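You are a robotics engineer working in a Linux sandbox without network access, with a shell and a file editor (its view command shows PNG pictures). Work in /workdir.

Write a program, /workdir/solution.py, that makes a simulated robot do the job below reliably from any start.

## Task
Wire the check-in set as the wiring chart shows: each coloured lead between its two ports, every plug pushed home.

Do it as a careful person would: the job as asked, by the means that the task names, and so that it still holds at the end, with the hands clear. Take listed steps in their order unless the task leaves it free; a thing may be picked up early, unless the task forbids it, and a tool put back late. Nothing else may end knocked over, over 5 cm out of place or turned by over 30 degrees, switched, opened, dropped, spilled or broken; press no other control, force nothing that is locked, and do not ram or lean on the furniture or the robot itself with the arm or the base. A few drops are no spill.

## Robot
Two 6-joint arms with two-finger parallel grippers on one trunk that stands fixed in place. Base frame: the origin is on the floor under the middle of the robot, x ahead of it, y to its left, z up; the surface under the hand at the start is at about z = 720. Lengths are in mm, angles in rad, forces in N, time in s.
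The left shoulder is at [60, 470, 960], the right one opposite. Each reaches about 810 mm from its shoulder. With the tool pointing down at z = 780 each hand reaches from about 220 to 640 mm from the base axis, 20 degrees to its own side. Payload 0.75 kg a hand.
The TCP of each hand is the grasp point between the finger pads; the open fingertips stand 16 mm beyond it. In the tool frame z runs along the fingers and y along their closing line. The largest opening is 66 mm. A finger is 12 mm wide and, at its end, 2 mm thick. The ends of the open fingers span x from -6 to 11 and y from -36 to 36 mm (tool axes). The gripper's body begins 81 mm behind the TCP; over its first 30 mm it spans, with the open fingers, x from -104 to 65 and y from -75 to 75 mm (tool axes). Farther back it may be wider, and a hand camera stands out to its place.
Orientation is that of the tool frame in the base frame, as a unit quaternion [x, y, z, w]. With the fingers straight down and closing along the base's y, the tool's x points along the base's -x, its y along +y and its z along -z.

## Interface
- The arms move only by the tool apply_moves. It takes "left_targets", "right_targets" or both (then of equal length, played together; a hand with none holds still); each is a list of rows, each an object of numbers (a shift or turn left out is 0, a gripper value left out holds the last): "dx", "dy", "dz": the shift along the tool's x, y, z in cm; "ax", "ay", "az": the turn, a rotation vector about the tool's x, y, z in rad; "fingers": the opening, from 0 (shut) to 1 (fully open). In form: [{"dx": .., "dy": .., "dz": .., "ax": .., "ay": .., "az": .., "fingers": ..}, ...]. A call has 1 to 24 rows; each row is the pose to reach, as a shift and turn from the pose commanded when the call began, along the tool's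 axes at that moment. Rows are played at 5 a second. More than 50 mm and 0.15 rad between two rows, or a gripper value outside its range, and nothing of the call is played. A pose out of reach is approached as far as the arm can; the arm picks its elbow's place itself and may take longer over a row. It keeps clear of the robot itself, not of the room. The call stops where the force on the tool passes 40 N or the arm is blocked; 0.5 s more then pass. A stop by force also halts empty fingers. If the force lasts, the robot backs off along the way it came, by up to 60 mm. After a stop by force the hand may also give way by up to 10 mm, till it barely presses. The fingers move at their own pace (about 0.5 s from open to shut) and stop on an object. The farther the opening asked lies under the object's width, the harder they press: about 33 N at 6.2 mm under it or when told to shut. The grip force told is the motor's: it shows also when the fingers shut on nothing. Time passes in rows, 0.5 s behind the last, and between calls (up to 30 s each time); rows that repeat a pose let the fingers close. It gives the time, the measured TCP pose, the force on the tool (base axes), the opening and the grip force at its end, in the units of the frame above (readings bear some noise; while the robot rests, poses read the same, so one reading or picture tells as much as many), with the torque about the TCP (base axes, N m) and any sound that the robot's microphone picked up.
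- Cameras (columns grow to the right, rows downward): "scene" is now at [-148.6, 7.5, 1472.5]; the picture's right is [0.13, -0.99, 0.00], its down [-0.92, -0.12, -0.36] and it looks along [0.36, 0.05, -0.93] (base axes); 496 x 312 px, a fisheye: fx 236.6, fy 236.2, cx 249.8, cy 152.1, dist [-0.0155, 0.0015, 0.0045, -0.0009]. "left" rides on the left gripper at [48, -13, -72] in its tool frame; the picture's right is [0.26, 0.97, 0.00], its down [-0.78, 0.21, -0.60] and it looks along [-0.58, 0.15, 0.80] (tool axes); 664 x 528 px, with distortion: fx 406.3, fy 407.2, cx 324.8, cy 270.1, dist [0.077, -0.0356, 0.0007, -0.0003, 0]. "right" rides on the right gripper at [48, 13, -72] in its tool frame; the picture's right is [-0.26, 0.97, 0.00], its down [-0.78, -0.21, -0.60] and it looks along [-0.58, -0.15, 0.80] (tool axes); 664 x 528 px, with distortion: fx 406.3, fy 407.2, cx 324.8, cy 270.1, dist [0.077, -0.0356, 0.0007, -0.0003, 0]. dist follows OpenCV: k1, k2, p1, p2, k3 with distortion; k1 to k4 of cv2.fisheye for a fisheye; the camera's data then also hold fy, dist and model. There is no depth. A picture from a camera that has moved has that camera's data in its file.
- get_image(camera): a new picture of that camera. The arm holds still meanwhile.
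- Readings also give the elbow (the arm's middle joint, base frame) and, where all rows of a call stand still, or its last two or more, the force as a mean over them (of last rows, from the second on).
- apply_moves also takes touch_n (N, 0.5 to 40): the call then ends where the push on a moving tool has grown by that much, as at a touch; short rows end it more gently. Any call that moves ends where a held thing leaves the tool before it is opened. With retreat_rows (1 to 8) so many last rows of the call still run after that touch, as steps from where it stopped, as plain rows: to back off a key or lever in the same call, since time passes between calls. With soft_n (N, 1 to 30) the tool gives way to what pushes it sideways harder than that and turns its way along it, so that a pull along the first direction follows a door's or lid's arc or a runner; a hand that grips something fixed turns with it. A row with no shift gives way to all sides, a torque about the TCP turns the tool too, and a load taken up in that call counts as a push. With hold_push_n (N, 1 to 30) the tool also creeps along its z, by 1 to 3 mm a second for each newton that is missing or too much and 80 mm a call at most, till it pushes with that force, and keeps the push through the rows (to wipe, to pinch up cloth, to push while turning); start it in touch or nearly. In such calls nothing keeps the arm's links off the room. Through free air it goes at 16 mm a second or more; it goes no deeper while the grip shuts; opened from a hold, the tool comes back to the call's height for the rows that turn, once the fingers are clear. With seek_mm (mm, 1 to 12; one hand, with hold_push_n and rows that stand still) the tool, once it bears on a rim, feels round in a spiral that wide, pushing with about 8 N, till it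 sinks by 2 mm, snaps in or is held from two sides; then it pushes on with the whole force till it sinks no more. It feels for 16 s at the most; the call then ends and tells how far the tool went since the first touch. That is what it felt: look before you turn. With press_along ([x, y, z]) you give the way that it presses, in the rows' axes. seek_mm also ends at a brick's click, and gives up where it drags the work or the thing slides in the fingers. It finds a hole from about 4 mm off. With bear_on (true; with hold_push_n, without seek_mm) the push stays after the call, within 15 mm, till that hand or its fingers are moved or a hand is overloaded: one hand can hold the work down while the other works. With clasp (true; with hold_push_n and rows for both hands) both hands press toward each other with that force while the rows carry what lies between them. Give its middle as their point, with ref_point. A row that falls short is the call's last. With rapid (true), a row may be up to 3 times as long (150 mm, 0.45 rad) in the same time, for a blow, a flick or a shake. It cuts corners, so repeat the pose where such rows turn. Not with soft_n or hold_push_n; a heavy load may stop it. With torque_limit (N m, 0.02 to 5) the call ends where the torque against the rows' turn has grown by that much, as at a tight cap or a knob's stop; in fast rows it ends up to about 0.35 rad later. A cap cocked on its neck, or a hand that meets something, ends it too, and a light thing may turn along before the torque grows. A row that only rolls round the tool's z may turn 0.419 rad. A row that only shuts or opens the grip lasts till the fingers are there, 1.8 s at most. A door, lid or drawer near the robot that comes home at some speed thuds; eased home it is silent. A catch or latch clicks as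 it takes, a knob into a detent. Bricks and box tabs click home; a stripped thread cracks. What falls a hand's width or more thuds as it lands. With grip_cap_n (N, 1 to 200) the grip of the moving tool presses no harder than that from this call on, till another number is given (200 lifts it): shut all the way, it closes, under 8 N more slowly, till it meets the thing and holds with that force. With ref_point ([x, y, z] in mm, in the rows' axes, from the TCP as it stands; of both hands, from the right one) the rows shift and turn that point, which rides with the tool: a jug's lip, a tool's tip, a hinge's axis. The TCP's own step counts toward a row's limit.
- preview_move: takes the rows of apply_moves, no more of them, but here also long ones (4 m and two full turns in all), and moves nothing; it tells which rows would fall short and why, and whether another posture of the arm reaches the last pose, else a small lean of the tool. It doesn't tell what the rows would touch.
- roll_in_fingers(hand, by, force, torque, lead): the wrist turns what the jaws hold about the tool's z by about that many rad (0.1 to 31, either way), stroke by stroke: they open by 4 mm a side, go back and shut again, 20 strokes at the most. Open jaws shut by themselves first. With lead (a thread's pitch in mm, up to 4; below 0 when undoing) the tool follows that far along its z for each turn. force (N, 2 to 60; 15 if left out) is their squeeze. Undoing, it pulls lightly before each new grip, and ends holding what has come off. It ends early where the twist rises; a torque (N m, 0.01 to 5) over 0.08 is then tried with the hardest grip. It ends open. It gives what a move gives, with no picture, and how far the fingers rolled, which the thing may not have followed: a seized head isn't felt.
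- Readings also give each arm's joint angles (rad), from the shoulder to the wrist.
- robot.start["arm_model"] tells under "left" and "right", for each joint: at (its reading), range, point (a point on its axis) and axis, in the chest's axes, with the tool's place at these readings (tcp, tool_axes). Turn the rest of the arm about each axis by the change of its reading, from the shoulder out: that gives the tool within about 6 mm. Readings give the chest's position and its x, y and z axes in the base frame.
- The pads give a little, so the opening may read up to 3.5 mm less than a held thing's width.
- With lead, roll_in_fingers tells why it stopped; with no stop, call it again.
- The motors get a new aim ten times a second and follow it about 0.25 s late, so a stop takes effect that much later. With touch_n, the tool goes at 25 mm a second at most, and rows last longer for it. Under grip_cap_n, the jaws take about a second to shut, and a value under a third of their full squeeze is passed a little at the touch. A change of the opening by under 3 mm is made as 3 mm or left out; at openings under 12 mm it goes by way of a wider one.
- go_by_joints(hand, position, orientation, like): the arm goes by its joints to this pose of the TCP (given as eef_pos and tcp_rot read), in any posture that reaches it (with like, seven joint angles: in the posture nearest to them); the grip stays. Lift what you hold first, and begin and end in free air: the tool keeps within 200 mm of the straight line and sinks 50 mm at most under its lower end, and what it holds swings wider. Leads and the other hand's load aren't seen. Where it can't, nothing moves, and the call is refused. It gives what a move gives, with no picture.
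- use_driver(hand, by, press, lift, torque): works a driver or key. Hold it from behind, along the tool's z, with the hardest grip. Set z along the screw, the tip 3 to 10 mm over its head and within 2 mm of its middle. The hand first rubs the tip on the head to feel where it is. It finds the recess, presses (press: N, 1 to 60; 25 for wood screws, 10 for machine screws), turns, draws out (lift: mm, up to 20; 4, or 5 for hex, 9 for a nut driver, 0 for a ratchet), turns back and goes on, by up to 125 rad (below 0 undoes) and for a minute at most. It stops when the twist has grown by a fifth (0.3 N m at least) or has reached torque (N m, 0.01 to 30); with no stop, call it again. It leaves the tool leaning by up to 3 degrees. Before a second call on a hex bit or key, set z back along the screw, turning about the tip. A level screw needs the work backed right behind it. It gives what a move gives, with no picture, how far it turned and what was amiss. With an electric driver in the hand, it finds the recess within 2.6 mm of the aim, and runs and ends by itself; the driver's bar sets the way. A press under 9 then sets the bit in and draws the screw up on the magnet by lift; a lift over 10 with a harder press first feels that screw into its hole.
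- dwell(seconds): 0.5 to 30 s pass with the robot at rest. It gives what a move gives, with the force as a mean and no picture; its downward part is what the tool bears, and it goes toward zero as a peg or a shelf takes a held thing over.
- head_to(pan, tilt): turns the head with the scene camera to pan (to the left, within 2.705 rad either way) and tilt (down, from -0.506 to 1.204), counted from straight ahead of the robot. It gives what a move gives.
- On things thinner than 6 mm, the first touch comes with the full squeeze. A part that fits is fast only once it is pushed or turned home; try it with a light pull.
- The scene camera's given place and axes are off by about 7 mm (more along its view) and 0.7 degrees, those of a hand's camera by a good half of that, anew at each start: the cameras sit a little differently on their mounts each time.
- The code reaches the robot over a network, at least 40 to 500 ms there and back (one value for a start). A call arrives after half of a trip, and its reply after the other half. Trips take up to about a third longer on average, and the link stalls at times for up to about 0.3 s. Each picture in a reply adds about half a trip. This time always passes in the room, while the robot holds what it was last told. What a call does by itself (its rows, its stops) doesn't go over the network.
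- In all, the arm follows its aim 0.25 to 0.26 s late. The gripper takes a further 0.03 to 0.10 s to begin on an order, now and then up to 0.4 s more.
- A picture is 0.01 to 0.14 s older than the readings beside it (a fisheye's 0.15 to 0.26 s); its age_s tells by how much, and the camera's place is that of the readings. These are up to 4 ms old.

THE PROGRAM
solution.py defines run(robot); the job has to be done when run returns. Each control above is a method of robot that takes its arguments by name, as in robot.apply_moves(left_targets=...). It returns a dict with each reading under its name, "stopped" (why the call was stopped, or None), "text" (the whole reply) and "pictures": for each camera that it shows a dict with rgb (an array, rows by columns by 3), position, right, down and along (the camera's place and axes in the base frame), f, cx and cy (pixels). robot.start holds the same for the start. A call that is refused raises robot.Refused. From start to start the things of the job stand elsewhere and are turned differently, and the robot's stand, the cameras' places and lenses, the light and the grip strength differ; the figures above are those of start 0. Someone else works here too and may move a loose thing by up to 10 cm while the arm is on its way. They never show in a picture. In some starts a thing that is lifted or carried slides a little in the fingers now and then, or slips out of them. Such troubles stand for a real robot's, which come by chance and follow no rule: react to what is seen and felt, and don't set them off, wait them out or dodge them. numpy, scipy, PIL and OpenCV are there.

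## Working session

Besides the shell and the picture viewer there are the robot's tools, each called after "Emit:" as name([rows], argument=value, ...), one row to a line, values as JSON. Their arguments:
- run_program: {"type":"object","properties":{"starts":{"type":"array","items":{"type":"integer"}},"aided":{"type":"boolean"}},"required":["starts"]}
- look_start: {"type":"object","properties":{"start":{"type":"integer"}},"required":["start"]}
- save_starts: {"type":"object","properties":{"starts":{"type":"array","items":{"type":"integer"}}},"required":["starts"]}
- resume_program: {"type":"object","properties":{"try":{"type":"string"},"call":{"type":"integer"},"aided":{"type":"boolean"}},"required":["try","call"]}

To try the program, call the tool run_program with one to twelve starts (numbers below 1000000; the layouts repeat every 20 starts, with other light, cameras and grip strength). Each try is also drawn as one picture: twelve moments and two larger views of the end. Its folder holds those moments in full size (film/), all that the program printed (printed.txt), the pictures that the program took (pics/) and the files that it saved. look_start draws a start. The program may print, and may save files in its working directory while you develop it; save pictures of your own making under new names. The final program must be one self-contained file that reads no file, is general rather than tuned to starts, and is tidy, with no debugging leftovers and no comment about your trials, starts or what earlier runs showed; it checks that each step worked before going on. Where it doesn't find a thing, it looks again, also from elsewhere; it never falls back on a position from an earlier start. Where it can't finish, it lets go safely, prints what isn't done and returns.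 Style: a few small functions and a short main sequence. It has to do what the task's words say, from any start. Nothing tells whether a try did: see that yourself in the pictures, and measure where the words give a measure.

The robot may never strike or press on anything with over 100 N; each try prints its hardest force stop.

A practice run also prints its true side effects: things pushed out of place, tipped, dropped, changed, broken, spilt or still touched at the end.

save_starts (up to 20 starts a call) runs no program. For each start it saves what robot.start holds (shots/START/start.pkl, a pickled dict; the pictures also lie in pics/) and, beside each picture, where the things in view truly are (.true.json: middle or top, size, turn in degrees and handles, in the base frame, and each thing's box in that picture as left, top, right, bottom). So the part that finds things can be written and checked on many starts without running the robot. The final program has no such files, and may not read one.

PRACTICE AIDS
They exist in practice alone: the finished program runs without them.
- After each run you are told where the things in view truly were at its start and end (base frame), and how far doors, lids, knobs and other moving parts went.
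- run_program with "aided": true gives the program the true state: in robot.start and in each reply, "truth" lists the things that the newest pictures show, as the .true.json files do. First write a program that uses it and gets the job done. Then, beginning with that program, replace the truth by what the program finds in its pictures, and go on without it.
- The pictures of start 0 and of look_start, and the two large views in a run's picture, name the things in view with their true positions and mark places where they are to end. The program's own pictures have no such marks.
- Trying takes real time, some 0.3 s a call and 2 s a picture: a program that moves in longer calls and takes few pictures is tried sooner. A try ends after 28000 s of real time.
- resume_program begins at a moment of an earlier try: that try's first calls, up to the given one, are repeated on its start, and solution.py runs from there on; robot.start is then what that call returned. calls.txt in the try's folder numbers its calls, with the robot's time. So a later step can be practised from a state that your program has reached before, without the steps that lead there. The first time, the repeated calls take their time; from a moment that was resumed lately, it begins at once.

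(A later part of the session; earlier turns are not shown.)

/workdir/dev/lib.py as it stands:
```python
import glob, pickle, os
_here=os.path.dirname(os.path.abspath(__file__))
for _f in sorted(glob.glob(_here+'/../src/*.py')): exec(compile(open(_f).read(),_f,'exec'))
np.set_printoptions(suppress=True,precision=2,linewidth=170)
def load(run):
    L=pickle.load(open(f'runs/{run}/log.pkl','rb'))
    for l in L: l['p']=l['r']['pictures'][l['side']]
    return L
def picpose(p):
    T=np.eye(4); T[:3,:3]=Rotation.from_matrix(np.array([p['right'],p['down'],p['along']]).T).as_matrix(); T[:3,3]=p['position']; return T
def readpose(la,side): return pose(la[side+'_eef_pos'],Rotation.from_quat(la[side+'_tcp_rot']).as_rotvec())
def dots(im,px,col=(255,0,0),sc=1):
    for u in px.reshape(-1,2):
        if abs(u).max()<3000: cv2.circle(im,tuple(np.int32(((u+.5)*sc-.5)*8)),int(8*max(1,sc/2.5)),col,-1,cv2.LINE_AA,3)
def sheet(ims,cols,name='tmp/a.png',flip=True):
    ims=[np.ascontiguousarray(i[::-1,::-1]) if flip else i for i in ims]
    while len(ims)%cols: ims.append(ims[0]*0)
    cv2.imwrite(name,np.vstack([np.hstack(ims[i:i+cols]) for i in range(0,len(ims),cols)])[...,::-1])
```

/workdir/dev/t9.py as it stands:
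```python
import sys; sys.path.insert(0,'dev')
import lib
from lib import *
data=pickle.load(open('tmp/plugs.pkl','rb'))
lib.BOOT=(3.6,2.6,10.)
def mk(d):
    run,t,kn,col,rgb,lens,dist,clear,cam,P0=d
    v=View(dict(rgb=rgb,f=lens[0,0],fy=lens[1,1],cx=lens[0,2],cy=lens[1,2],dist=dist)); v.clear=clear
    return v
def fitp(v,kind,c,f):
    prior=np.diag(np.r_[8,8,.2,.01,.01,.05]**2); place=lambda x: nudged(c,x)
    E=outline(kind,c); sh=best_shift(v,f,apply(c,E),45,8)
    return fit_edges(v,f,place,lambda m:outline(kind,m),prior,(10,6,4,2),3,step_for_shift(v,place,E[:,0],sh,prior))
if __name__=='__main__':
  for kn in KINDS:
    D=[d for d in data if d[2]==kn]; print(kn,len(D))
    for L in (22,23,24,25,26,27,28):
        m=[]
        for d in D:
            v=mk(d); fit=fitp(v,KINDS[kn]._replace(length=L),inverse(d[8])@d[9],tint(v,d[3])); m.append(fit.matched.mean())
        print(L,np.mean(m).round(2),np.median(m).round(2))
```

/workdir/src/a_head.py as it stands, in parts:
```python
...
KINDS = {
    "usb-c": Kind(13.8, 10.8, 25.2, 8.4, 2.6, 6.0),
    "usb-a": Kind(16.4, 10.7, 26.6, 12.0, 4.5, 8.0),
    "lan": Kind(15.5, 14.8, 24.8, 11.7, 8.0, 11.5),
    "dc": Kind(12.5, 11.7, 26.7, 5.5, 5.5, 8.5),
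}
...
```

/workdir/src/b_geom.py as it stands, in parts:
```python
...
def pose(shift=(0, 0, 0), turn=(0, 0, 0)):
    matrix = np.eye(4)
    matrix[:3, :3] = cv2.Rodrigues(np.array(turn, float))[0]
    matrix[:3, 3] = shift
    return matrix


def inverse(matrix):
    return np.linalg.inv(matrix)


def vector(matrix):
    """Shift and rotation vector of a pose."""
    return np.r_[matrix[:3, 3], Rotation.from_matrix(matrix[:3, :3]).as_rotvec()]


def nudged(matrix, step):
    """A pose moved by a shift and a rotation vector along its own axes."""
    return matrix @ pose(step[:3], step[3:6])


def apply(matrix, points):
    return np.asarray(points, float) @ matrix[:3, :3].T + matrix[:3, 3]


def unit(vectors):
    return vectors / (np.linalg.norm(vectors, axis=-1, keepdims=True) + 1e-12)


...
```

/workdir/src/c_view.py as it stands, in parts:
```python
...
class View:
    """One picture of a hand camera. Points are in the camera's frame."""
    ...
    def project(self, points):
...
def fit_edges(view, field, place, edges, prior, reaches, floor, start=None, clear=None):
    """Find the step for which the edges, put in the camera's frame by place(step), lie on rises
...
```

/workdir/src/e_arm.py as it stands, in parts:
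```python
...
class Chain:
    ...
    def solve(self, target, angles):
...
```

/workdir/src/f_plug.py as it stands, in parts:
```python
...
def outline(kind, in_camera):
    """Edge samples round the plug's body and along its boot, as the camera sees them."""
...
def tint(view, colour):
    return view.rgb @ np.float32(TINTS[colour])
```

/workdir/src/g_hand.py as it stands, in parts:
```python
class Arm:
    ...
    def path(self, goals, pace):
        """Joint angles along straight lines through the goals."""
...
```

```bash
cd /workdir && python3 dev/hys.py 0 left 6
```

```text
0  1 [-2.9 -1.6  2. ] q [0 0 0 0 0 0] lag [-7  3  0  2 -7 -4] tau [-0.11  0.53  3.58  0.52  2.49  0.05]
0  2 [-2.4 -1.7  2. ] q [ -7   9 -16   3   4 -11] lag [-6  3  1  1 -6 -5] tau [-0.85  0.31  3.15  0.31  2.33  0.1 ]
0  3 [-3.  -1.2  2.3] q [-12  14 -28   7   7 -20] lag [-6  6 -5  2 -4 -6] tau [-0.84  0.67  3.58  0.33  2.56  0.06]
0  4 [-2.7 -1.5  2. ] q [-19  23 -46  10  12 -32] lag [-6  4  0  2 -7 -3] tau [-0.74  1.4   4.09  0.45  2.69  0.08]
0  3 [ 1.4 -1.9  1.7] q [-19  25 -46  12   9 -30] lag [  0  -5  16  -2 -10   5] tau [ 0.51 -1.06 -1.9  -0.19 -1.07 -0.07]
0  2 [ 2.8  1.8 -3.5] q [-19  25 -28   9   5 -20] lag [  5 -12  12  -1  -8   1] tau [ 0.09 -0.81 -2.92 -0.36 -1.91 -0.04]
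0  1 [ 2.9  2.  -6. ] q [-12  25 -20   5   4 -13] lag [  6 -19  18  -4 -10   9] tau [ 1.13 -1.06 -3.4  -0.23 -2.28 -0.04]
0  0 [  2.    3.1 -10.3] q [-5 25 -4  2 -2  0] lag [  6 -26  17  -4  -9   9] tau [ 0.69  0.48 -3.73 -0.37 -3.03 -0.08]
0 -1 [ 2.1  2.9 -9.4] q [ 2 16  8 -2 -3 10] lag [  5 -25  17  -3 -11   6] tau [ 1.18  0.12 -3.73 -0.22 -2.95 -0.04]
0 -2 [ 1.7  3.1 -9.3] q [ 9  7 26 -7 -7 21] lag [  5 -23  14  -2  -9   6] tau [ 0.83  0.42 -3.43 -0.28 -2.76 -0.05]
0 -3 [ 2.5  3.  -8.9] q [ 14   2  36 -11  -9  31] lag [  6 -24  17  -3 -10   9] tau [ 0.57  0.5  -3.44 -0.34 -2.75 -0.04]
0 -4 [ 2.3  3.  -9.2] q [ 21  -5  50 -14 -14  43] lag [  6 -24  16  -3 -10   6] tau [ 1.16  0.29 -3.36 -0.21 -2.67 -0.03]
0 -3 [-1.8  2.9 -9. ] q [ 21  -5  50 -14 -14  43] lag [ -1 -17   2   3  -6  -5] tau [ 0.5   2.23  1.08  0.41 -0.05  0.05]
0 -2 [-4.4  0.7 -6.1] q [ 21  -5  41 -11 -10  33] lag [ -7 -10  -2   3  -6  -4] tau [0.32 1.35 0.97 0.25 0.27 0.04]
0 -1 [-2.9  0.2 -3. ] q [ 12  -5  31  -5 -12  21] lag [-5 -3 -4  1 -1 -2] tau [-0.13  1.72  3.02  0.5   1.61  0.06]
0  0 [-3.2 -0.9  0.5] q [ 7 -5 19 -4 -9 12] lag [-6  4 -6  0  0 -4] tau [-0.98  0.71  3.19  0.21  2.19  0.03]
1  1 [-1.8 -3.4 -0.5] q [  2  -5  22  -2 -16  12] lag [-6 -7 12 -3 -6 -4] tau [ 1.14 -1.07 -2.65 -0.06 -1.66  0.06]
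1  2 [-3.5 -1.4 -8.2] q [ -2  -5  48  -5 -31  12] lag [ -6 -20  11  -4  -6   0] tau [ 1.07  0.09 -3.41 -0.19 -2.58  0.01]
1  3 [-3.5 -1.5 -9.3] q [ -5 -14  68  -9 -40  12] lag [ -7 -23  13  -3  -6   3] tau [ 1.25  0.62 -3.46 -0.12 -2.82 -0.01]
1  4 [-3.3 -1.8 -8.9] q [-10 -24  89 -12 -51  14] lag [ -7 -23  14  -4  -7   4] tau [ 2.07  0.72 -3.1   0.03 -2.64 -0.08]
1  3 [-3.2  2.8 -8.1] q [-10 -24  87 -12 -45  14] lag [ -2 -11  -7   1   1   0] tau [-0.14  2.66  2.57  0.32  0.89 -0.09]
1  2 [-0.3  3.  -2.2] q [-10 -24  66 -11 -35  14] lag [ 2  1 -9  2  1 -3] tau [-0.43  1.48  3.25  0.33  1.84 -0.04]
1  1 [2.2 3.5 2.9] q [-10 -24  45  -7 -24  14] lag [  7  11 -12   1   4  -3] tau [-1.44  0.41  3.29  0.09  2.4  -0.  ]
1  0 [2.1 2.8 2.6] q [ -5 -10  19  -4  -9  12] lag [ 5  8 -6  1 -2 -7] tau [-1.12  1.02  3.9   0.29  2.65  0.05]
1 -1 [2.1 2.9 2.5] q [-2  2 -2  2  2 10] lag [ 5  8 -7  1 -1 -7] tau [-1.85  0.59  3.47  0.06  2.56  0.07]
1 -2 [2.4 3.2 2.5] q [  2  12 -25   5  12   7] lag [ 6  8 -8  1  0 -7] tau [-1.54  0.25  3.5   0.15  2.71  0.07]
1 -3 [1.9 3.2 2.4] q [  7  25 -49   9  26   3] lag [  5   9 -10   2   1  -6] tau [-1.3   0.41  3.5   0.18  2.67  0.02]
1 -4 [2.4 2.  2.2] q [ 10  42 -83  12  40  -2] lag [ 5  6 -4  0  1 -5] tau [-1.17  1.28  4.15  0.31  2.91  0.03]
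1 -3 [ 1.5 -1.5  0. ] q [ 10  42 -76  12  33  -2] lag [ 1 -7 15 -4 -6  0] tau [ 0.68 -0.43 -2.2  -0.07 -1.61  0.09]
1 -2 [-1.9 -0.9 -7.6] q [ 10  42 -49  10  19  -2] lag [ -4 -20  14  -3  -7   0] tau [ 1.38 -0.25 -3.51 -0.08 -2.7   0.03]
1 -1 [ -3.9  -1.7 -10. ] q [ 10  33 -21   5   5   0] lag [ -7 -24  14  -3  -6   2] tau [ 1.29 -0.21 -3.78 -0.18 -2.88 -0.  ]
1  0 [-3.8 -1.7 -9.6] q [ 7 21  0  3 -5  1] lag [ -7 -24  14  -3  -6   2] tau [ 1.29  0.02 -3.46 -0.13 -2.72 -0.01]
2  1 [-3.4 -1.7 -9.5] q [ 7 12  3  2 -3  3] lag [ -6 -21   9  -1   0  -2] tau [ 1.11  0.77 -3.26 -0.15 -2.93  0.01]
2  2 [ -3.4  -1.2 -10.3] q [7 5 3 3 4 3] lag [ -6 -23   9   1  -1  -7] tau [ 0.95  1.05 -2.22 -0.07 -2.24  0.03]
2  3 [ -3.5  -0.9 -10.6] q [ 7 -2  3  7 11 -2] lag [ -6 -22   6   1   1  -6] tau [ 0.66  0.73 -2.29 -0.16 -2.12  0.03]
2  4 [ -3.3  -0.8 -11.1] q [ 5 -8  3  9 16 -7] lag [ -6 -23   5   1   3  -4] tau [ 0.96  0.94 -2.33 -0.02 -2.26  0.08]
2  3 [-3.  -1.  -6.9] q [ 5 -8  3  9 14 -7] lag [ -5 -15   6  -2  -3  -1] tau [ 0.88  0.63 -1.68  0.06 -1.55  0.02]
2  2 [-2.5 -2.2 -2.4] q [ 5 -8  5  9  7 -7] lag [-5 -7  6 -2 -3  2] tau [ 1.01 -1.04 -1.99 -0.06 -1.17 -0.04]
2  1 [-1.8 -3.   1.5] q [ 5 -8  5  5  0 -4] lag [-5 -1  8 -4 -5  6] tau [ 0.09 -0.93 -0.59 -0.05 -0.05 -0.05]
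2  0 [-1.2 -4.   5.8] q [ 5 -8  5  3 -5  0] lag [-5  7  8 -4 -5  7] tau [ 0.06 -1.64 -0.64 -0.13  0.16 -0.04]
2 -1 [-0.8 -4.   5.8] q [  5  -2   5   0 -12   5] lag [-4  6  9 -4 -6  6] tau [ 0.67 -1.5  -0.26  0.07  0.36 -0.04]
2 -2 [-0.7 -4.3  6.8] q [  5   5   5  -4 -19  10] lag [-4  8  9 -5 -5  7] tau [ 0.32 -1.96 -0.7  -0.07  0.19 -0.04]
2 -3 [-0.3 -4.3  6.9] q [  5  12   5  -7 -26  15] lag [-4  8  9 -3 -5  4] tau [-0.44 -1.98 -0.97 -0.25  0.09 -0.  ]
2 -4 [-0.5 -4.2  6.3] q [  4  19   5 -11 -33  19] lag [-4  6 11 -5 -8  6] tau [ 0.17 -1.73 -0.53 -0.04  0.26 -0.01]
2 -3 [-0.6 -3.7  2.1] q [  4  21   5 -11 -31  19] lag [-4 -2 10 -1 -2  0] tau [ 0.53 -1.45 -1.56 -0.16 -0.75 -0.01]
2 -2 [-0.9 -2.2 -1.9] q [  4  21   5  -9 -23  19] lag [-3 -8 10 -1 -3 -2] tau [ 0.4   0.13 -0.73  0.02 -0.66  0.06]
2 -1 [-1.7 -1.3 -6.1] q [  4  19   6  -7 -17  17] lag [ -5 -15   6   4   1  -9] tau [ 1.34  0.55 -1.85  0.11 -1.8   0.06]
2  0 [ -2.4   0.2 -10.5] q [  4  19   6  -4 -10  14] lag [ -4 -23   8   1  -2  -7] tau [ 1.39  1.23 -2.07  0.07 -2.22  0.04]
3  1 [ -3.3   3.  -10.1] q [ 4 19  3  0  9  7] lag [ -2 -16  -3  -1  -3  -8] tau [0.09 2.81 2.41 0.51 0.74 0.06]
3  2 [-1.4  3.4 -5.9] q [ 4 19 -9 -5 28  3] lag [ 1 -9 -1 -2 -8 -4] tau [-0.99  1.91  2.64  0.26  1.43  0.08]
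3  3 [-0.8  3.  -3.7] q [  4  19 -16  -4  37  -9] lag [ 3 -1 -9 -6  3  4] tau [-0.78  1.42  2.63  0.25  1.5   0.06]
3  4 [1.3 2.  2. ] q [  4  19 -37  -4  63  -9] lag [ 4  4  0 -4 -6 -4] tau [-1.51  0.09  3.27  0.21  2.65  0.09]
3  3 [ 2.5 -0.8  1.7] q [  4  19 -35  -7  45  -6] lag [ 2 -4 13  1 -7 -3] tau [ 0.2  -0.88 -1.78 -0.24 -1.02 -0.04]
3  2 [ 1.7 -1.2 -0.2] q [  4  19 -28  -7  31  -6] lag [ 1 -8 16  0 -9  3] tau [ 1.27 -0.68 -2.06 -0.13 -1.38 -0.04]
3  1 [ 0.1 -0.8 -3.7] q [  4  19 -18  -4  19  -4] lag [ -2 -15  16   2 -11   3] tau [ 0.69 -0.31 -2.59 -0.38 -1.89 -0.13]
3  0 [-1.9 -1.3 -7. ] q [ 4 19 -6  3  2 -4] lag [ -4 -21  18  -6 -11  10] tau [ 1.55  0.06 -3.2  -0.19 -2.55 -0.08]
3 -1 [-3.2 -1.2 -9.7] q [  4  16  12   3 -21   8] lag [ -6 -23  13  -3  -5   2] tau [ 0.9   0.23 -3.46 -0.36 -2.72 -0.11]
3 -2 [-2.8 -0.5 -9.4] q [  0   7  27   3 -40  14] lag [ -4 -21   9  -3  -3   3] tau [ 0.94  0.28 -3.62 -0.45 -2.82 -0.14]
3 -3 [-3.  -1.  -9.4] q [  0   4  34   3 -51  15] lag [ -7 -25  16   1 -11   4] tau [ 2.05  0.3  -3.28 -0.06 -2.67 -0.08]
3 -4 [-3.8 -0.6 -9.8] q [ -2  -3  52   3 -71  24] lag [ -7 -22   9   2  -5  -1] tau [ 1.26  0.51 -3.4  -0.25 -2.7  -0.11]
3 -3 [ -4.4   0.8 -10.1] q [ -2  -5  52   7 -64  22] lag [ -5 -17  -2  -2   2  -4] tau [-0.04  1.62  0.54  0.09 -0.2   0.02]
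3 -2 [-3.5  2.3 -7.2] q [ -2  -5  43   3 -42  19] lag [ -3 -10  -5   0  -3  -4] tau [-0.38  2.66  2.71  0.38  1.01 -0.03]
3 -1 [-1.6  1.  -2.5] q [ -2  -5  26   5 -23  14] lag [ 0 -3 -2 -5 -3 -3] tau [-0.27  1.51  3.29  0.48  1.89  0.06]
3  0 [-1.5  2.  -1.3] q [ -2  -5  20   5 -10   7] lag [ 2  3 -7 -8 -1  0] tau [-0.65  0.71  2.86  0.4   1.9   0.11]
4  1 [-1.2  0.5  1. ] q [-2 -5 10 14 -3  0] lag [-2  5 -6  2 -1 -9] tau [-0.76  1.63  3.86  0.43  2.36  0.07]
4  2 [-2.4 -1.3  2. ] q [ -2  -2  -2  33   9 -25] lag [-5  4 -1  0 -4 -2] tau [-0.79  0.58  3.02  0.19  2.14  0.04]
4  3 [-3.3 -1.4  1.2] q [ -5  -2  -2  49   9 -37] lag [-6  5 -6  1  1 -5] tau [0.14 0.61 2.96 0.43 2.08 0.07]
4  4 [-3.  -1.4  2.5] q [ -7   0 -16  66  23 -56] lag [-6  6 -3  0 -4 -1] tau [-0.43  0.75  3.54  0.33  2.45  0.04]
4  3 [-0.7 -1.8  3.4] q [ -7   0 -16  54  18 -41] lag [-2  4  4 -3 -5  0] tau [-0.55 -0.54  0.35 -0.15  0.58 -0.07]
4  2 [ 0.6 -1.7  3.8] q [ -7   0 -16  43  18 -37] lag [  1   1  14  -9 -12   9] tau [-0.58 -1.07  0.29 -0.16  0.73 -0.06]
4  1 [ 3.6 -1.1  3.4] q [ -7   2  -9  19   2 -13] lag [ 5  0 13 -3 -4  3] tau [-0.1  -1.49 -1.9  -0.29 -0.84 -0.06]
4  0 [3.9 0.3 2. ] q [-7  2 -2  7 -2 -2] lag [ 7 -3 13 -6 -7  3] tau [ 0.28 -1.13 -2.12 -0.26 -1.17 -0.04]
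4 -1 [ 3.7  1.1 -0.7] q [ -3   2  12 -16 -17  15] lag [ 7 -5  8 -3  0  7] tau [-0.05 -0.92 -2.34 -0.36 -1.36 -0.04]
4 -2 [ 3.5  1.5 -1.7] q [  0   2  19 -35 -23  40] lag [ 7 -6  6 -1  1 -1] tau [ 0.07 -1.2  -2.81 -0.44 -1.59 -0.05]
4 -3 [ 3.   0.6 -2.2] q [  5   2  24 -53 -30  52] lag [ 6 -8  9 -3  1  3] tau [ 0.2  -1.24 -2.93 -0.43 -1.69 -0.03]
4 -4 [ 2.5  1.2 -2.7] q [  9   2  31 -72 -30  73] lag [  4 -10  11  -1  -7  -2] tau [ 0.25 -0.88 -2.87 -0.44 -1.76 -0.05]
4 -3 [-0.1  0.6 -4. ] q [  9   2  31 -54 -30  57] lag [ 1 -9  4 -2  0 -1] tau [-0.03  0.97  0.31  0.11 -0.18  0.04]
4 -2 [-1.4  1.8 -4.5] q [  9   2  31 -44 -21  50] lag [-2 -7 -2  4 -4 -9] tau [-0.4   1.89  2.49  0.33  1.17  0.03]
4 -1 [-4.5  0.8 -5.7] q [  9   0  31 -19 -23  26] lag [ -5  -4 -11   0   5  -3] tau [-0.54  2.25  2.57  0.32  1.16  0.03]
4  0 [-4.6  0.2 -3.4] q [ 7  0 19 -2 -7 10] lag [-7 -1 -9  0  1 -3] tau [-0.17  1.59  2.89  0.44  1.57  0.07]
5  1 [-4.1 -0.5 -1.8] q [ 7  0 12  2 -2 14] lag [-5  0 -5 -5 -1  5] tau [-0.84  1.23  2.99  0.25  1.84 -0.05]
5  2 [-2.8 -0.6  1. ] q [ 7  0  1  2 11 19] lag [-4  4 -2 -6 -5 11] tau [-0.55  0.9   3.12  0.4   2.04  0.01]
5  3 [-2.7  0.2  1.2] q [ 7  0  1 -2 18 33] lag [-4  6 -6 -2 -4  8] tau [-1.28  0.79  3.46  0.24  2.39 -0.05]
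5  4 [-1.2 -0.1  2.2] q [ 7  5 -9 -5 26 47] lag [-2  5 -2 -1 -4  5] tau [-1.26  0.31  3.33  0.22  2.49 -0.04]
5  3 [-1.2 -1.3  2.2] q [ 7  5 -9 -2 21 40] lag [-3  3  2 -3 -5  0] tau [-0.   -0.34  0.74  0.08  0.77  0.06]
5  2 [-1.  -3.2  1.5] q [ 7  5 -7  0  7 34] lag [-4 -1  8 -2 -1 -6] tau [ 0.29 -1.62 -2.4  -0.22 -1.18  0.07]
5  1 [-1.  -3.2  0.6] q [ 5  5 -6 -4  4 24] lag [-5 -5 13 -1 -6 -6] tau [ 0.76 -1.55 -2.3  -0.23 -1.18  0.04]
5  0 [-1.8 -3.3 -0.4] q [ 5  5 -2  2 -2  5] lag [ -6  -8  15  -3 -11   1] tau [ 1.41 -0.88 -2.2  -0.01 -1.4   0.06]
5 -1 [-2.5 -2.5 -3.1] q [  5   5  10  -2 -16   5] lag [ -7  -9   7   1  -2 -11] tau [ 0.93 -0.71 -2.73 -0.03 -1.82  0.12]
5 -2 [-2.2 -2.1 -3.6] q [  4   5  10   5 -17 -13] lag [ -5 -13  14  -4 -10  -4] tau [ 0.6  -0.61 -2.28 -0.1  -1.5   0.07]
5 -3 [-2.2 -1.9 -4.7] q [  4   5  15   2 -24 -18] lag [ -6 -15  13   0  -8 -10] tau [ 1.18 -0.04 -2.52  0.1  -1.93  0.13]
5 -4 [-2.8 -1.8 -6.8] q [  2   5  22   2 -33 -37] lag [ -7 -19  14   0  -9  -3] tau [ 1.55 -0.29 -3.37  0.03 -2.46  0.14]
5 -3 [-2.9 -0.8 -6.6] q [  2   5  24   2 -31 -28] lag [ -5 -14   6  -2  -3   1] tau [ 0.32  0.82 -0.79 -0.01 -0.97 -0.06]
5 -2 [-3.   0.3 -6.9] q [  2   4  24   2 -24 -18] lag [ -4 -13   2  -4  -2   2] tau [-0.11  1.51  1.27  0.16  0.37 -0.05]
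5 -1 [-3.2  1.8 -6. ] q [  2   4  20   2 -14  -9] lag [-3 -8 -4 -2 -3  5] tau [-0.46  1.54  2.37  0.2   1.21 -0.1 ]
5  0 [-2.   1.5 -3.4] q [ 2  4 12  3 -2 -4] lag [ -2  -7   4  -5 -12  12] tau [-0.6   1.53  2.75  0.18  1.53 -0.12]
```

```bash
cd /workdir && ls runs/006_start0/film runs/006_start0/pics | head -50; python3 - <<'EOF'
import sys; sys.path.insert(0,'dev')
from lib import *
L=pickle.load(open('runs/006_start0/log.pkl','rb'))
ims=[]
for i in (9,10,11,12,17,18,19,20):
    l=L[i]; v=View(l['p']); cam=l['tool']@l['mount']; u=v.project(apply(inverse(cam),[-4,45.3,38]))
    im=cv2.getRectSubPix(l['p']['rgb'],(110,110),tuple(u)); im=cv2.resize(im,None,fx=4.3,fy=4.3,interpolation=cv2.INTER_CUBIC); ims.append((255*(im/255)**.7).astype(np.uint8))
sheet(ims,4)
l=L[20]; v=View(l['p']); cam=l['tool']@l['mount']; kind=KINDS['usb-a']; P=pose((-7,45.3,38)); c=inverse(cam)@P; f=tint(v,'orange')
fit=fit_edges(v,f,lambda x:nudged(c,x),lambda m:outline(kind,m),np.diag(np.r_[4,.5,.4,.01,.05,.05]**2),(10,6,4,2),3); print(vector(nudged(P,fit.step))*[1,1,1,57,57,57],fit.matched.mean())
EOF
```

```text
runs/006_start0/film:
00_0s.png
01_7s.png
02_12s.png
03_12s.png
04_18s.png
05_24s.png
06_29s.png
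07_34s.png
08_39s.png
09_39s.png
10_45s.png
11_48s.png

runs/006_start0/pics:
000_left.json
000_left.png
000_right.json
000_right.png
000_scene.json
000_scene.png
003_left.json
003_left.png
006_left.json
006_left.png
008_left.json
008_left.png
010_left.json
010_left.png
015_left.json
015_left.png
017_left.json
017_left.png
020_left.json
020_left.png
022_left.json
022_left.png
029_left.json
029_left.png
036_left.json
036_left.png
042_left.json
042_left.png
044_left.json
044_left.png
046_left.json
046_left.png
048_left.json
048_left.png
050_left.json
[-8.31 44.71 38.07  0.38 -9.05  1.57] 0.9672131147540983
```

View /workdir/tmp/a.png

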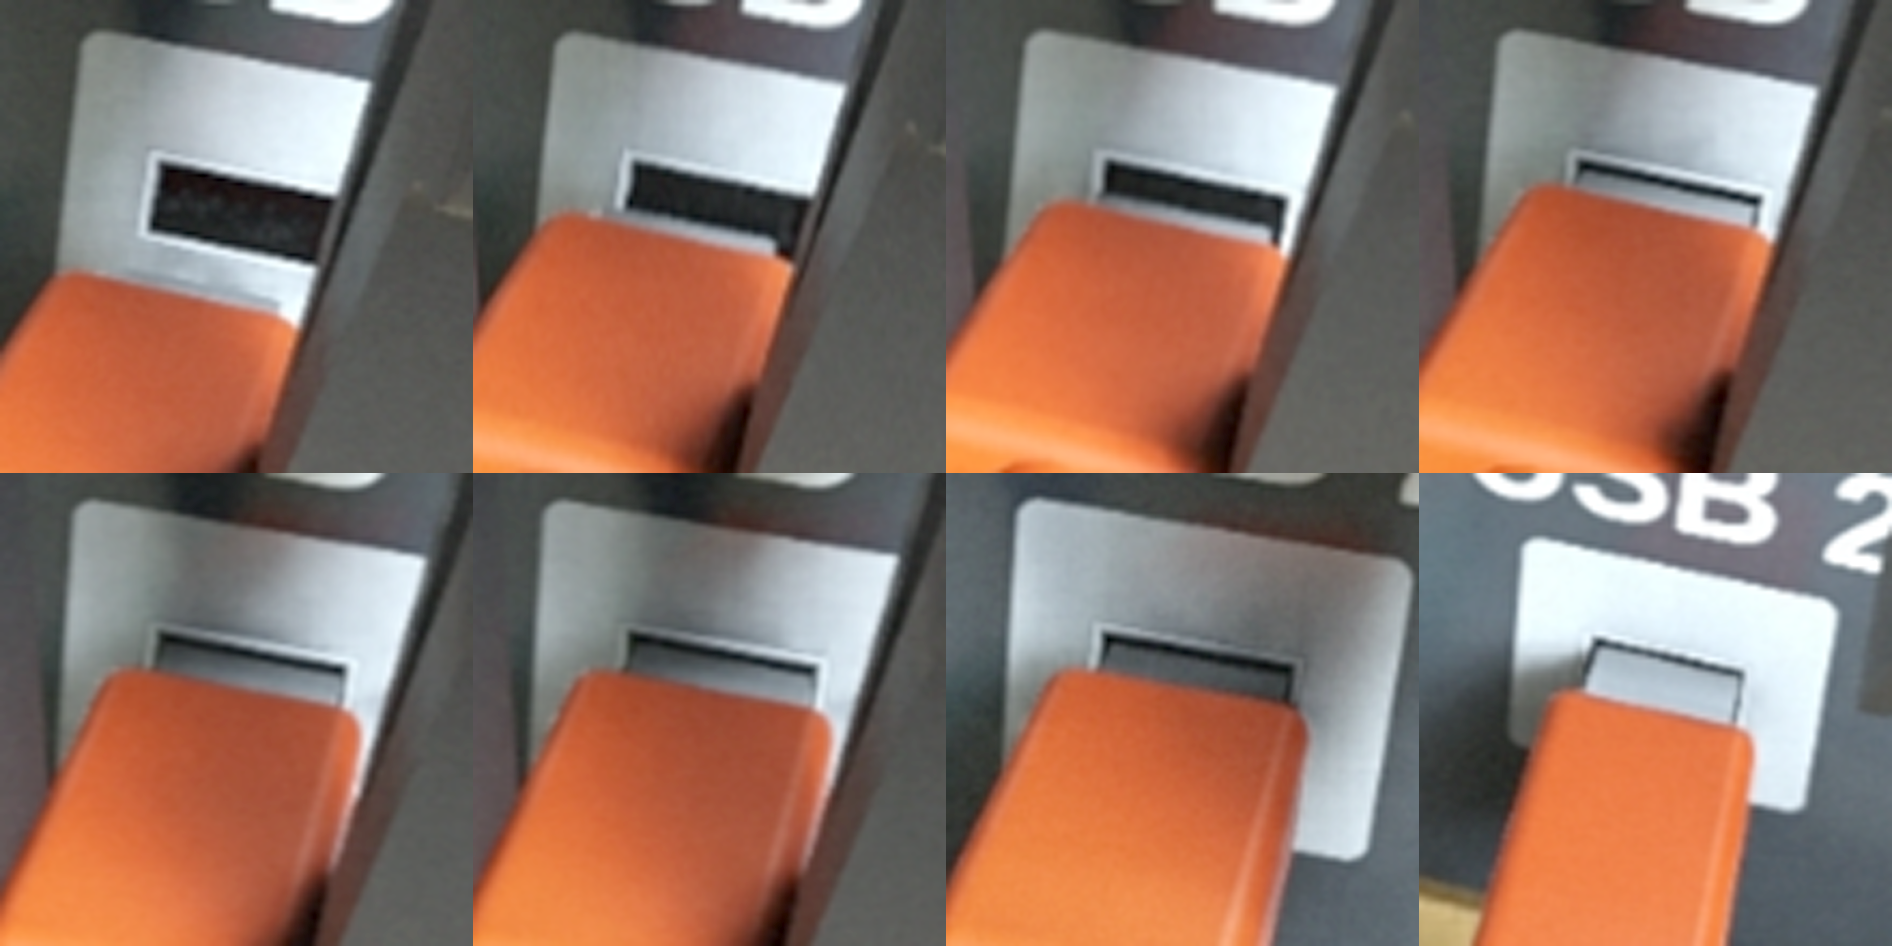

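```bash
cd /workdir && python3 - <<'EOF'
import sys; sys.path.insert(0,'dev')
from lib import *
for run in ('006_start0','007_start0'):
  L=pickle.load(open(f'runs/{run}/log.pkl','rb')); kind=KINDS['usb-a']
  for i,l in enumerate(L):
    t=[t for t in l['truth'] if t['name']=='orange plug' and t['size'][0]==17]
    P=l['tool']@l['held'] if l['held'] is not None else l['plug']
    if t: print(i,l['tag'],t[0]['centre'],t[0]['yaw'],t[0]['tilt'],t[0]['foot_top_z'], None if P is None else np.r_[apply(P,[-15,0,0]),np.degrees(vector(P)[3:])].round(1), None if P is None else (t[0]['centre']-apply(P,[-15,0,0])).round(1))
print(l['truth'])
EOF
```

```text
0 acq [474.0, -39.0, 725.0] -97.0 90 [720.0, 731.0] None None
1 pre [474.0, -39.0, 725.0] -97.0 90 [720.0, 731.0] [-57.5  10.6   5.1   0.   -0.   -7.1] [531.5 -49.6 719.9]
2 pre [474.0, -39.0, 725.0] -97.0 90 [720.0, 731.0] [-58.1  10.6   4.8   0.1  -0.3  -7. ] [532.1 -49.6 720.2]
3 down [474.0, -39.0, 725.0] -97.0 90 [720.0, 731.0] [-58.   10.7   4.3   0.1  -0.3  -7. ] [532.  -49.7 720.7]
4 shut [474.0, -39.0, 726.0] -98.0 90 [720.0, 731.0] [-59.3  11.6   2.8   0.3   0.2  -7.1] [533.3 -50.6 723.2]
5 lift [474.0, -37.0, 763.0] -97.0 89 [757.0, 768.0] [-58.   13.   40.5   0.6   0.8  -7.2] [532.  -50.  722.5]
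6 appr [486.0, -3.0, 760.0] -90.0 90 [754.0, 765.0] [-46.4  46.   37.8  -0.3  -0.2  -0.1] [532.4 -49.  722.2]
7 appr [499.0, -4.0, 762.0] -90.0 90 [757.0, 768.0] [-33.3  45.7  40.6  -0.5   0.2  -0. ] [532.3 -49.7 721.4]
8 appr [503.0, -5.0, 759.0] -90.0 91 [753.0, 765.0] [-29.7  44.   37.4   0.1  -0.1  -0.3] [532.7 -49.  721.6]
9 appr [505.0, -2.0, 755.0] -90.0 90 [749.0, 760.0] [-28.5  47.3  33.    0.3   0.1  -0.2] [533.5 -49.3 722. ]
10 push [506.0, -3.0, 759.0] -90.0 90 [753.0, 764.0] [-27.3  46.6  37.1   0.5   0.4  -0.2] [533.3 -49.6 721.9]
11 push [508.0, -4.0, 759.0] -90.0 90 [753.0, 765.0] [-25.7  45.4  37.6   0.5   0.5  -0.3] [533.7 -49.4 721.4]
12 push [508.0, -4.0, 760.0] -90.0 93 [753.0, 767.0] [-25.4  44.9  38.2   0.6  -1.8  -0.3] [533.4 -48.9 721.8]
13 push [509.0, -5.0, 760.0] -90.0 93 [753.0, 767.0] [-25.   44.6  38.2   0.7  -2.1  -0.5] [534.  -49.6 721.8]
14 push [509.0, -5.0, 760.0] -90.0 93 [753.0, 767.0] [-25.1  44.4  38.3   0.8  -1.9  -0.1] [534.1 -49.4 721.7]
15 push [509.0, -5.0, 759.0] -89.0 94 [752.0, 766.0] [-25.   44.   37.7   1.1  -3.    0.8] [534.  -49.  721.3]
16 push [509.0, -5.0, 759.0] -89.0 96 [751.0, 766.0] [-24.6  44.1  37.3   1.3  -4.3   1.2] [533.6 -49.1 721.7]
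17 push [509.0, -5.0, 758.0] -88.0 98 [749.0, 766.0] [-24.2  44.   36.2   1.7  -6.4   1.6] [533.2 -49.  721.8]
18 push [509.0, -5.0, 757.0] -88.0 99 [748.0, 766.0] [-24.5  44.1  36.2   1.9  -6.7   1.8] [533.5 -49.1 720.8]
19 open [509.0, -5.0, 757.0] -88.0 99 [748.0, 766.0] None None
20 end [509.0, -5.0, 757.0] -88.0 99 [748.0, 766.0] None None
0 acq [474.0, -39.0, 725.0] -97.0 90 [720.0, 731.0] None None
1 pre [474.0, -39.0, 725.0] -97.0 90 [720.0, 731.0] [-57.4  10.6   5.1  -0.    0.   -7.1] [531.4 -49.6 719.9]
2 pre [474.0, -39.0, 725.0] -97.0 90 [720.0, 731.0] [-58.   10.7   4.7   0.   -0.3  -7.1] [532.  -49.7 720.3]
3 down [474.0, -39.0, 725.0] -97.0 90 [720.0, 731.0] [-57.9  10.7   4.5   0.   -0.2  -7. ] [531.9 -49.7 720.5]
4 shut [475.0, -40.0, 726.0] -97.0 90 [720.0, 731.0] [-57.   10.5   4.4  -0.1  -0.3  -7. ] [532.  -50.5 721.6]
5 lift [472.0, -37.0, 755.0] -97.0 89 [749.0, 761.0] [-59.6  13.   34.2   0.2   0.9  -7. ] [531.6 -50.  720.8]
6 appr [486.0, -4.0, 760.0] -90.0 90 [755.0, 766.0] [-45.8  45.7  38.8  -0.4  -0.4   0.2] [531.8 -49.7 721.2]
7 appr [500.0, -4.0, 761.0] -90.0 90 [755.0, 766.0] [-32.6  45.9  38.8   0.   -0.   -0.1] [532.6 -49.9 722.2]
8 appr [502.0, -7.0, 760.0] -90.0 90 [755.0, 766.0] [-29.9  42.3  38.1  -0.    0.   -0.5] [531.9 -49.3 721.9]
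9 appr [503.0, -4.0, 760.0] -90.0 90 [754.0, 766.0] [-29.4  45.   38.1  -0.   -0.2  -0.2] [532.4 -49.  721.9]
10 push [507.0, -12.0, 771.0] -91.0 90 [765.0, 777.0] [-25.6  37.5  49.2  -0.6   0.4  -1. ] [532.6 -49.5 721.8]
11 push [507.0, -22.0, 768.0] -91.0 89 [762.0, 774.0] [-25.7  27.9  46.7  -0.6   1.5  -1.6] [532.7 -49.9 721.3]
12 push [506.0, -28.0, 766.0] -92.0 88 [759.0, 772.0] [-26.7  21.1  44.2  -0.5   2.6  -2.3] [532.7 -49.1 721.8]
13 open [504.0, -32.0, 725.0] -90.0 90 [720.0, 731.0] None None
14 end [504.0, -32.0, 725.0] -90.0 90 [720.0, 731.0] None None
[{'name': 'green lead', 'centre': [372.0, 82.0, 723.0], 'corners': [[473.0, 35.0, 725.0], [449.0, 164.0, 725.0], [318.0, 118.0, 722.0], [335.0, 30.0, 722.0]], 'top_z': 726.0}, {'name': 'green plug', 'centre': [494.0, 39.0, 725.0], 'size': [17.0, 11.0, 46.0], 'yaw': -79.0, 'tilt': 90, 'foot_top_z': [720.0, 731.0]}, {'name': 'orange lead', 'centre': [383.0, 29.0, 724.0], 'corners': [[483.0, -32.0, 726.0], [462.0, 94.0, 725.0], [338.0, 81.0, 725.0], [339.0, -16.0, 723.0]], 'top_z': 726.0}, {'name': 'orange plug', 'centre': [481.0, 92.0, 725.0], 'size': [14.0, 11.0, 42.0], 'yaw': -96.0, 'tilt': 90, 'foot_top_z': [720.0, 731.0]}, {'name': 'orange plug', 'centre': [504.0, -32.0, 725.0], 'size': [17.0, 11.0, 46.0], 'yaw': -90.0, 'tilt': 90, 'foot_top_z': [720.0, 731.0]}, {'name': 'blue lead', 'centre': [345.0, -146.0, 723.0], 'corners': [[440.0, -205.0, 727.0], [433.0, -75.0, 727.0], [297.0, -99.0, 722.0], [295.0, -193.0, 722.0]], 'top_z': 728.0}, {'name': 'blue plug', 'centre': [454.0, -73.0, 727.0], 'size': [16.0, 15.0, 48.0], 'yaw': -85.0, 'tilt': 90, 'foot_top_z': [720.0, 735.0]}, {'name': 'blue plug', 'centre': [462.0, -205.0, 727.0], 'size': [16.0, 15.0, 48.0], 'yaw': -88.0, 'tilt': 90, 'foot_top_z': [720.0, 735.0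]}, {'name': 'red lead', 'centre': [339.0, -161.0, 724.0], 'corners': [[460.0, -147.0, 726.0], [329.0, -101.0, 724.0], [269.0, -176.0, 724.0], [378.0, -256.0, 726.0]], 'top_z': 726.0}, {'name': 'red plug', 'centre': [479.0, -156.0, 726.0], 'size': [13.0, 12.0, 46.0], 'yaw': -113.0, 'tilt': 90, 'foot_top_z': [720.0, 732.0]}, {'name': 'red plug', 'centre': [398.0, -264.0, 726.0], 'size': [13.0, 12.0, 46.0], 'yaw': -111.0, 'tilt': 90, 'foot_top_z': [720.0, 732.0]}, {'name': 'wiring chart', 'centre': [778.0, -108.0, 853.0], 'size': [420.0, 190.0, 265.0], 'yaw': -93.0, 'tilt': 0, 'foot_top_z': [720.0, 985.0]}, {'name': 'short rail', 'centre': [375.0, 397.0, 728.0], 'size': [148.0, 14.0, 16.0], 'yaw': 0.0, 'tilt': 0, 'foot_top_z': [720.0, 736.0]}]
```

View /workdir/runs/006_start0/film.png

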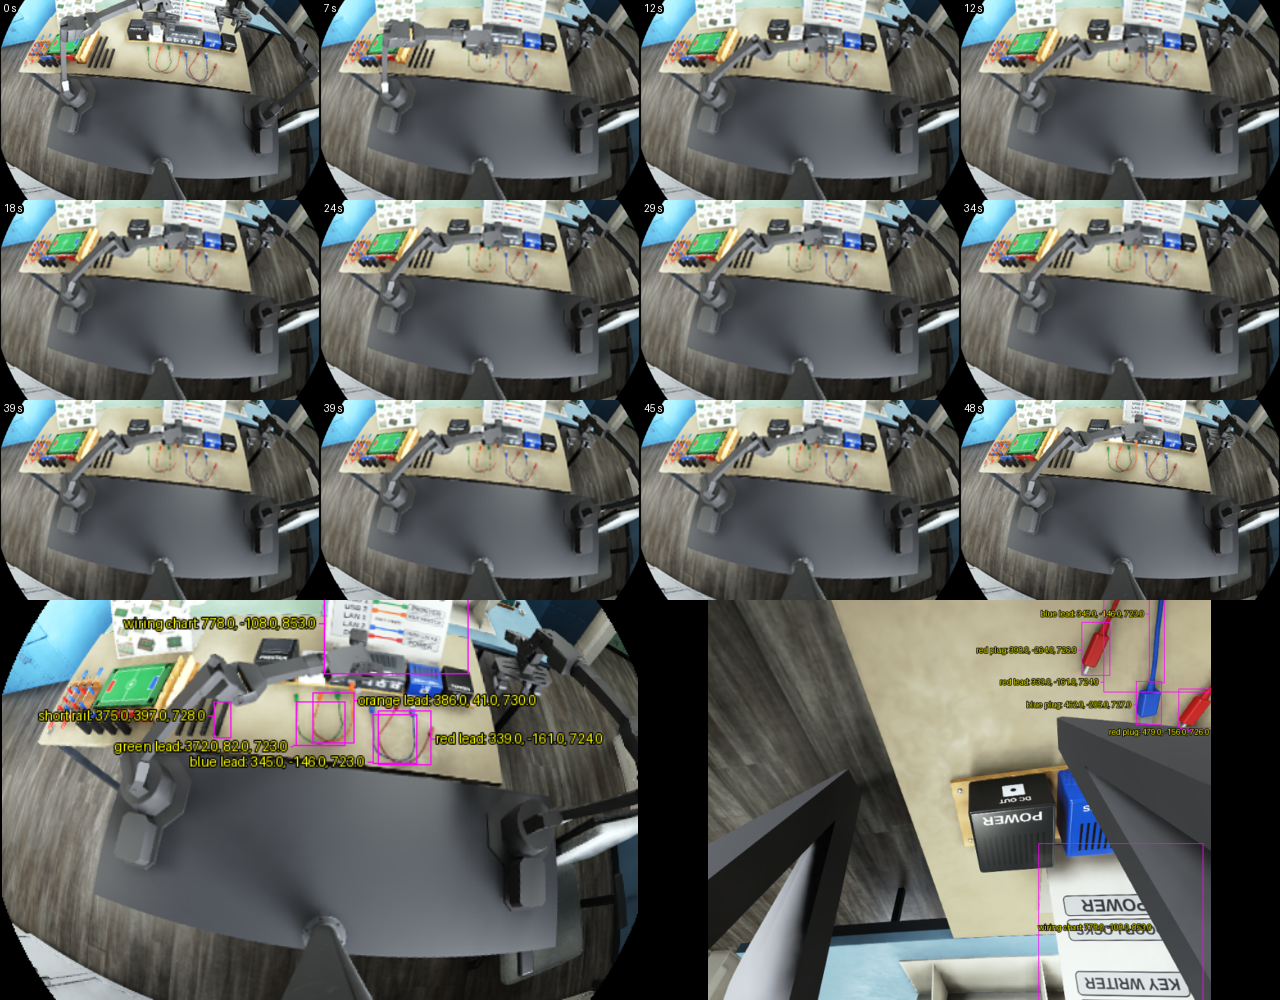

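```bash
cd /workdir && cat > dev/t11.py <<'EOF'
import sys; sys.path.insert(0,'dev')
from t9 import *
lib.BOOT=(3.85,2.6,9.)
groups={}
for d in data: groups.setdefault((d[0],tuple(d[1]['centre'])),[]).append(d)
R={}
for key,D in groups.items():
    k=KINDS[D[0][2]]; S=[]
    for d in D:
        v=mk(d); f=tint(v,d[3]); c=inverse(d[8])@d[9]; fit=fitp(v,k,c,f)
        if fit.matched.mean()>.55: S.append((apply(d[8]@nudged(c,fit.step),[-k.length/2,0,0]),d[8][:3,3]))
    if len(S)<2: continue
    A=np.zeros((3,3)); b=np.zeros(3)
    for p,o in S:
        u=unit(p-o); M=(np.eye(3)-np.outer(u,u))/np.linalg.norm(p-o)**2*150**2; A+=M; b+=M@p
    X=np.linalg.solve(A,b); sd=np.sqrt(np.diag(np.linalg.inv(A)))*.4
    t=D[0][1]; y=np.radians(t['yaw']+90); off=t['size'][2]/2-k.nose_length-k.length/2
    tc=np.array(t['centre'])+[off*np.cos(y),off*np.sin(y),0]
    print(key,D[0][2],len(S),X,'z-h/2',round(X[2]-k.height/2,1),'sd',sd[2].round(1),'truth-mine',tc-X,t['tilt'])
    R.setdefault(key[0],[]).append((X,tc,sd[2],X[2]-k.height/2))
for r,v in R.items():
    X=np.array([a[0] for a in v]); T=np.array([a[1] for a in v]); w=1/np.array([a[2] for a in v])**2
    z=X[:,0]+1j*X[:,1]; t=T[:,0]+1j*T[:,1]; p=np.polyfit(z,t,1,w=np.sqrt(w)); print(r,'scale',abs(p[0]).round(4),np.degrees(np.angle(p[0])).round(2),p[1],'z',(w@[a[3] for a in v])/w.sum())
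EOF
python3 dev/t11.py
```

```text
('004_start0', (468.0, 168.0, 725.0)) usb-c 3 [-59.8  216.25   2.14] z-h/2 -3.3 sd 1.0 truth-mine [530.15 -47.75 722.86] 90
('004_start0', (494.0, 39.0, 725.0)) usb-a 3 [-36.04  87.61   3.51] z-h/2 -1.8 sd 1.1 truth-mine [531.71 -48.28 721.49] 90
('004_start0', (474.0, -39.0, 725.0)) usb-a 5 [-54.95  10.53   3.58] z-h/2 -1.8 sd 0.5 truth-mine [530.64 -49.73 721.42] 90
('004_start0', (454.0, -73.0, 727.0)) lan 3 [-76.47 -23.01   5.61] z-h/2 -1.8 sd 0.6 truth-mine [530.57 -49.99 721.39] 90
('004_start0', (462.0, -205.0, 727.0)) lan 6 [ -69.   -152.78    5.42] z-h/2 -2.0 sd 0.8 truth-mine [531.1  -52.21 721.58] 90
('004_start0', (479.0, -156.0, 726.0)) dc 4 [ -50.68 -103.83    4.11] z-h/2 -1.7 sd 0.7 truth-mine [530.74 -52.62 721.89] 90
('004_start0', (398.0, -264.0, 726.0)) dc 4 [-130.93 -210.94    4.62] z-h/2 -1.2 sd 0.7 truth-mine [530.   -53.47 721.38] 90
('004_start1', (378.0, -5.0, 727.0)) usb-a 2 [-149.24   93.67    3.99] z-h/2 -1.4 sd 1.6 truth-mine [528.8  -98.01 723.01] 85
('004_start1', (455.0, 70.0, 725.0)) usb-c 3 [-72.7  167.1    3.75] z-h/2 -1.7 sd 1.3 truth-mine [530.1  -97.19 721.25] 90
('004_start1', (449.0, -62.0, 725.0)) usb-a 3 [-80.01  37.68   3.32] z-h/2 -2.0 sd 1.9 truth-mine [530.71 -99.8  721.68] 90
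('004_start1', (461.0, -24.0, 727.0)) lan 4 [-70.12  75.2    5.25] z-h/2 -2.1 sd 0.6 truth-mine [531.22 -99.2  721.75] 90
('004_start1', (458.0, -156.0, 727.0)) lan 5 [-72.7  -54.68   5.36] z-h/2 -2.0 sd 0.6 truth-mine [ 530.8  -101.33  721.64] 90
('004_start1', (392.0, -233.0, 726.0)) dc 5 [-136.15 -130.88    3.85] z-h/2 -2.0 sd 0.7 truth-mine [ 529.3  -102.24  722.15] 90
('004_start1', (379.0, -364.0, 726.0)) dc 2 [-148.98 -260.97    4.53] z-h/2 -1.3 sd 2.0 truth-mine [ 529.12 -103.15  721.47] 90
('004_start6', (479.0, 29.0, 725.0)) usb-c 3 [-49.83 126.24   3.68] z-h/2 -1.7 sd 1.1 truth-mine [530.82 -98.58 721.32] 90
('004_start6', (406.0, -82.0, 725.0)) usb-a 4 [-121.59   18.28    3.27] z-h/2 -2.1 sd 0.9 truth-mine [ 528.99 -101.23  721.73] 90
('004_start6', (480.0, -98.0, 727.0)) lan 3 [-50.71   3.11   5.1 ] z-h/2 -2.3 sd 0.9 truth-mine [ 530.81 -101.14  721.9 ] 90
('004_start6', (443.0, -224.0, 727.0)) lan 5 [ -87.33 -121.74    4.96] z-h/2 -2.4 sd 0.8 truth-mine [ 530.42 -102.29  722.04] 90
('004_start6', (498.0, -308.0, 726.0)) dc 2 [ -31.08 -205.21    2.99] z-h/2 -2.9 sd 1.5 truth-mine [ 530.23 -102.75  723.01] 90
('004_start7', (380.0, 194.0, 725.0)) usb-a 3 [-98.65 241.26   2.86] z-h/2 -2.5 sd 1.1 truth-mine [480.3  -47.64 722.14] 90
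('004_start7', (413.0, 23.0, 725.0)) usb-c 6 [-65.73  71.63   3.94] z-h/2 -1.5 sd 0.5 truth-mine [481.13 -48.55 721.06] 90
('004_start7', (418.0, -109.0, 725.0)) usb-a 3 [-61.2  -58.22   3.68] z-h/2 -1.7 sd 2.5 truth-mine [480.9  -50.72 721.32] 90
('004_start7', (447.0, -75.0, 727.0)) lan 3 [-33.89 -24.39   4.54] z-h/2 -2.9 sd 4.3 truth-mine [480.99 -50.61 722.46] 90
('004_start7', (451.0, -206.0, 727.0)) lan 6 [ -30.76 -154.54    5.14] z-h/2 -2.3 sd 0.8 truth-mine [481.86 -51.45 721.86] 90
('004_start7', (441.0, -163.0, 726.0)) dc 5 [ -38.63 -111.55    3.75] z-h/2 -2.1 sd 0.7 truth-mine [480.77 -51.31 722.25] 90
('004_start7', (457.0, -294.0, 726.0)) dc 3 [ -23.67 -241.02    4.17] z-h/2 -1.7 sd 1.0 truth-mine [481.81 -52.84 721.83] 90
('004_start14', (365.0, 173.0, 725.0)) usb-c 3 [-112.65  221.05    3.24] z-h/2 -2.2 sd 0.9 truth-mine [479.81 -47.   721.76] 90
('004_start14', (429.0, 57.0, 725.0)) usb-a 3 [-50.04 105.66   3.26] z-h/2 -2.1 sd 1.8 truth-mine [480.51 -47.81 721.74] 90
('004_start14', (391.0, -6.0, 725.0)) usb-c 4 [-86.38  43.63   3.51] z-h/2 -1.9 sd 0.9 truth-mine [479.75 -49.26 721.49] 90
('004_start14', (412.0, -127.0, 725.0)) usb-a 4 [-67.28 -76.03   3.67] z-h/2 -1.7 sd 0.9 truth-mine [480.98 -50.82 721.33] 90
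('004_start14', (406.0, -68.0, 727.0)) lan 2 [-73.35 -17.1    3.75] z-h/2 -3.7 sd 7.7 truth-mine [479.45 -50.91 723.25] 90
('004_start14', (375.0, -196.0, 727.0)) lan 5 [-104.72 -143.52    4.95] z-h/2 -2.4 sd 0.7 truth-mine [479.82 -52.5  722.05] 90
('004_start14', (394.0, -277.0, 726.0)) dc 3 [ -84.91 -223.52    4.72] z-h/2 -1.1 sd 1.1 truth-mine [480.03 -53.73 721.28] 90
('004_start14', (365.0, -405.0, 726.0)) dc 2 [-113.34 -351.49    3.  ] z-h/2 -2.8 sd 2.4 truth-mine [479.46 -53.77 723.  ] 90
004_start0 scale 1.0149 0.09 (531.6089642862695-50.030545652955055j) z -1.817714293182227
004_start1 scale 1.0164 -0.1 (531.9363826975605-100.40889882451901j) z -1.9914452021152051
004_start6 scale 1.0126 0.05 (531.1750159116259-100.80000468578535j) z -2.2544113816726945
004_start7 scale 1.0122 0.02 (481.7934888992196-49.70104947440635j) z -1.852192015120208
004_start14 scale 1.0148 0.01 (481.4114924157047-50.03531069193999j) z -2.0037119045714276
```

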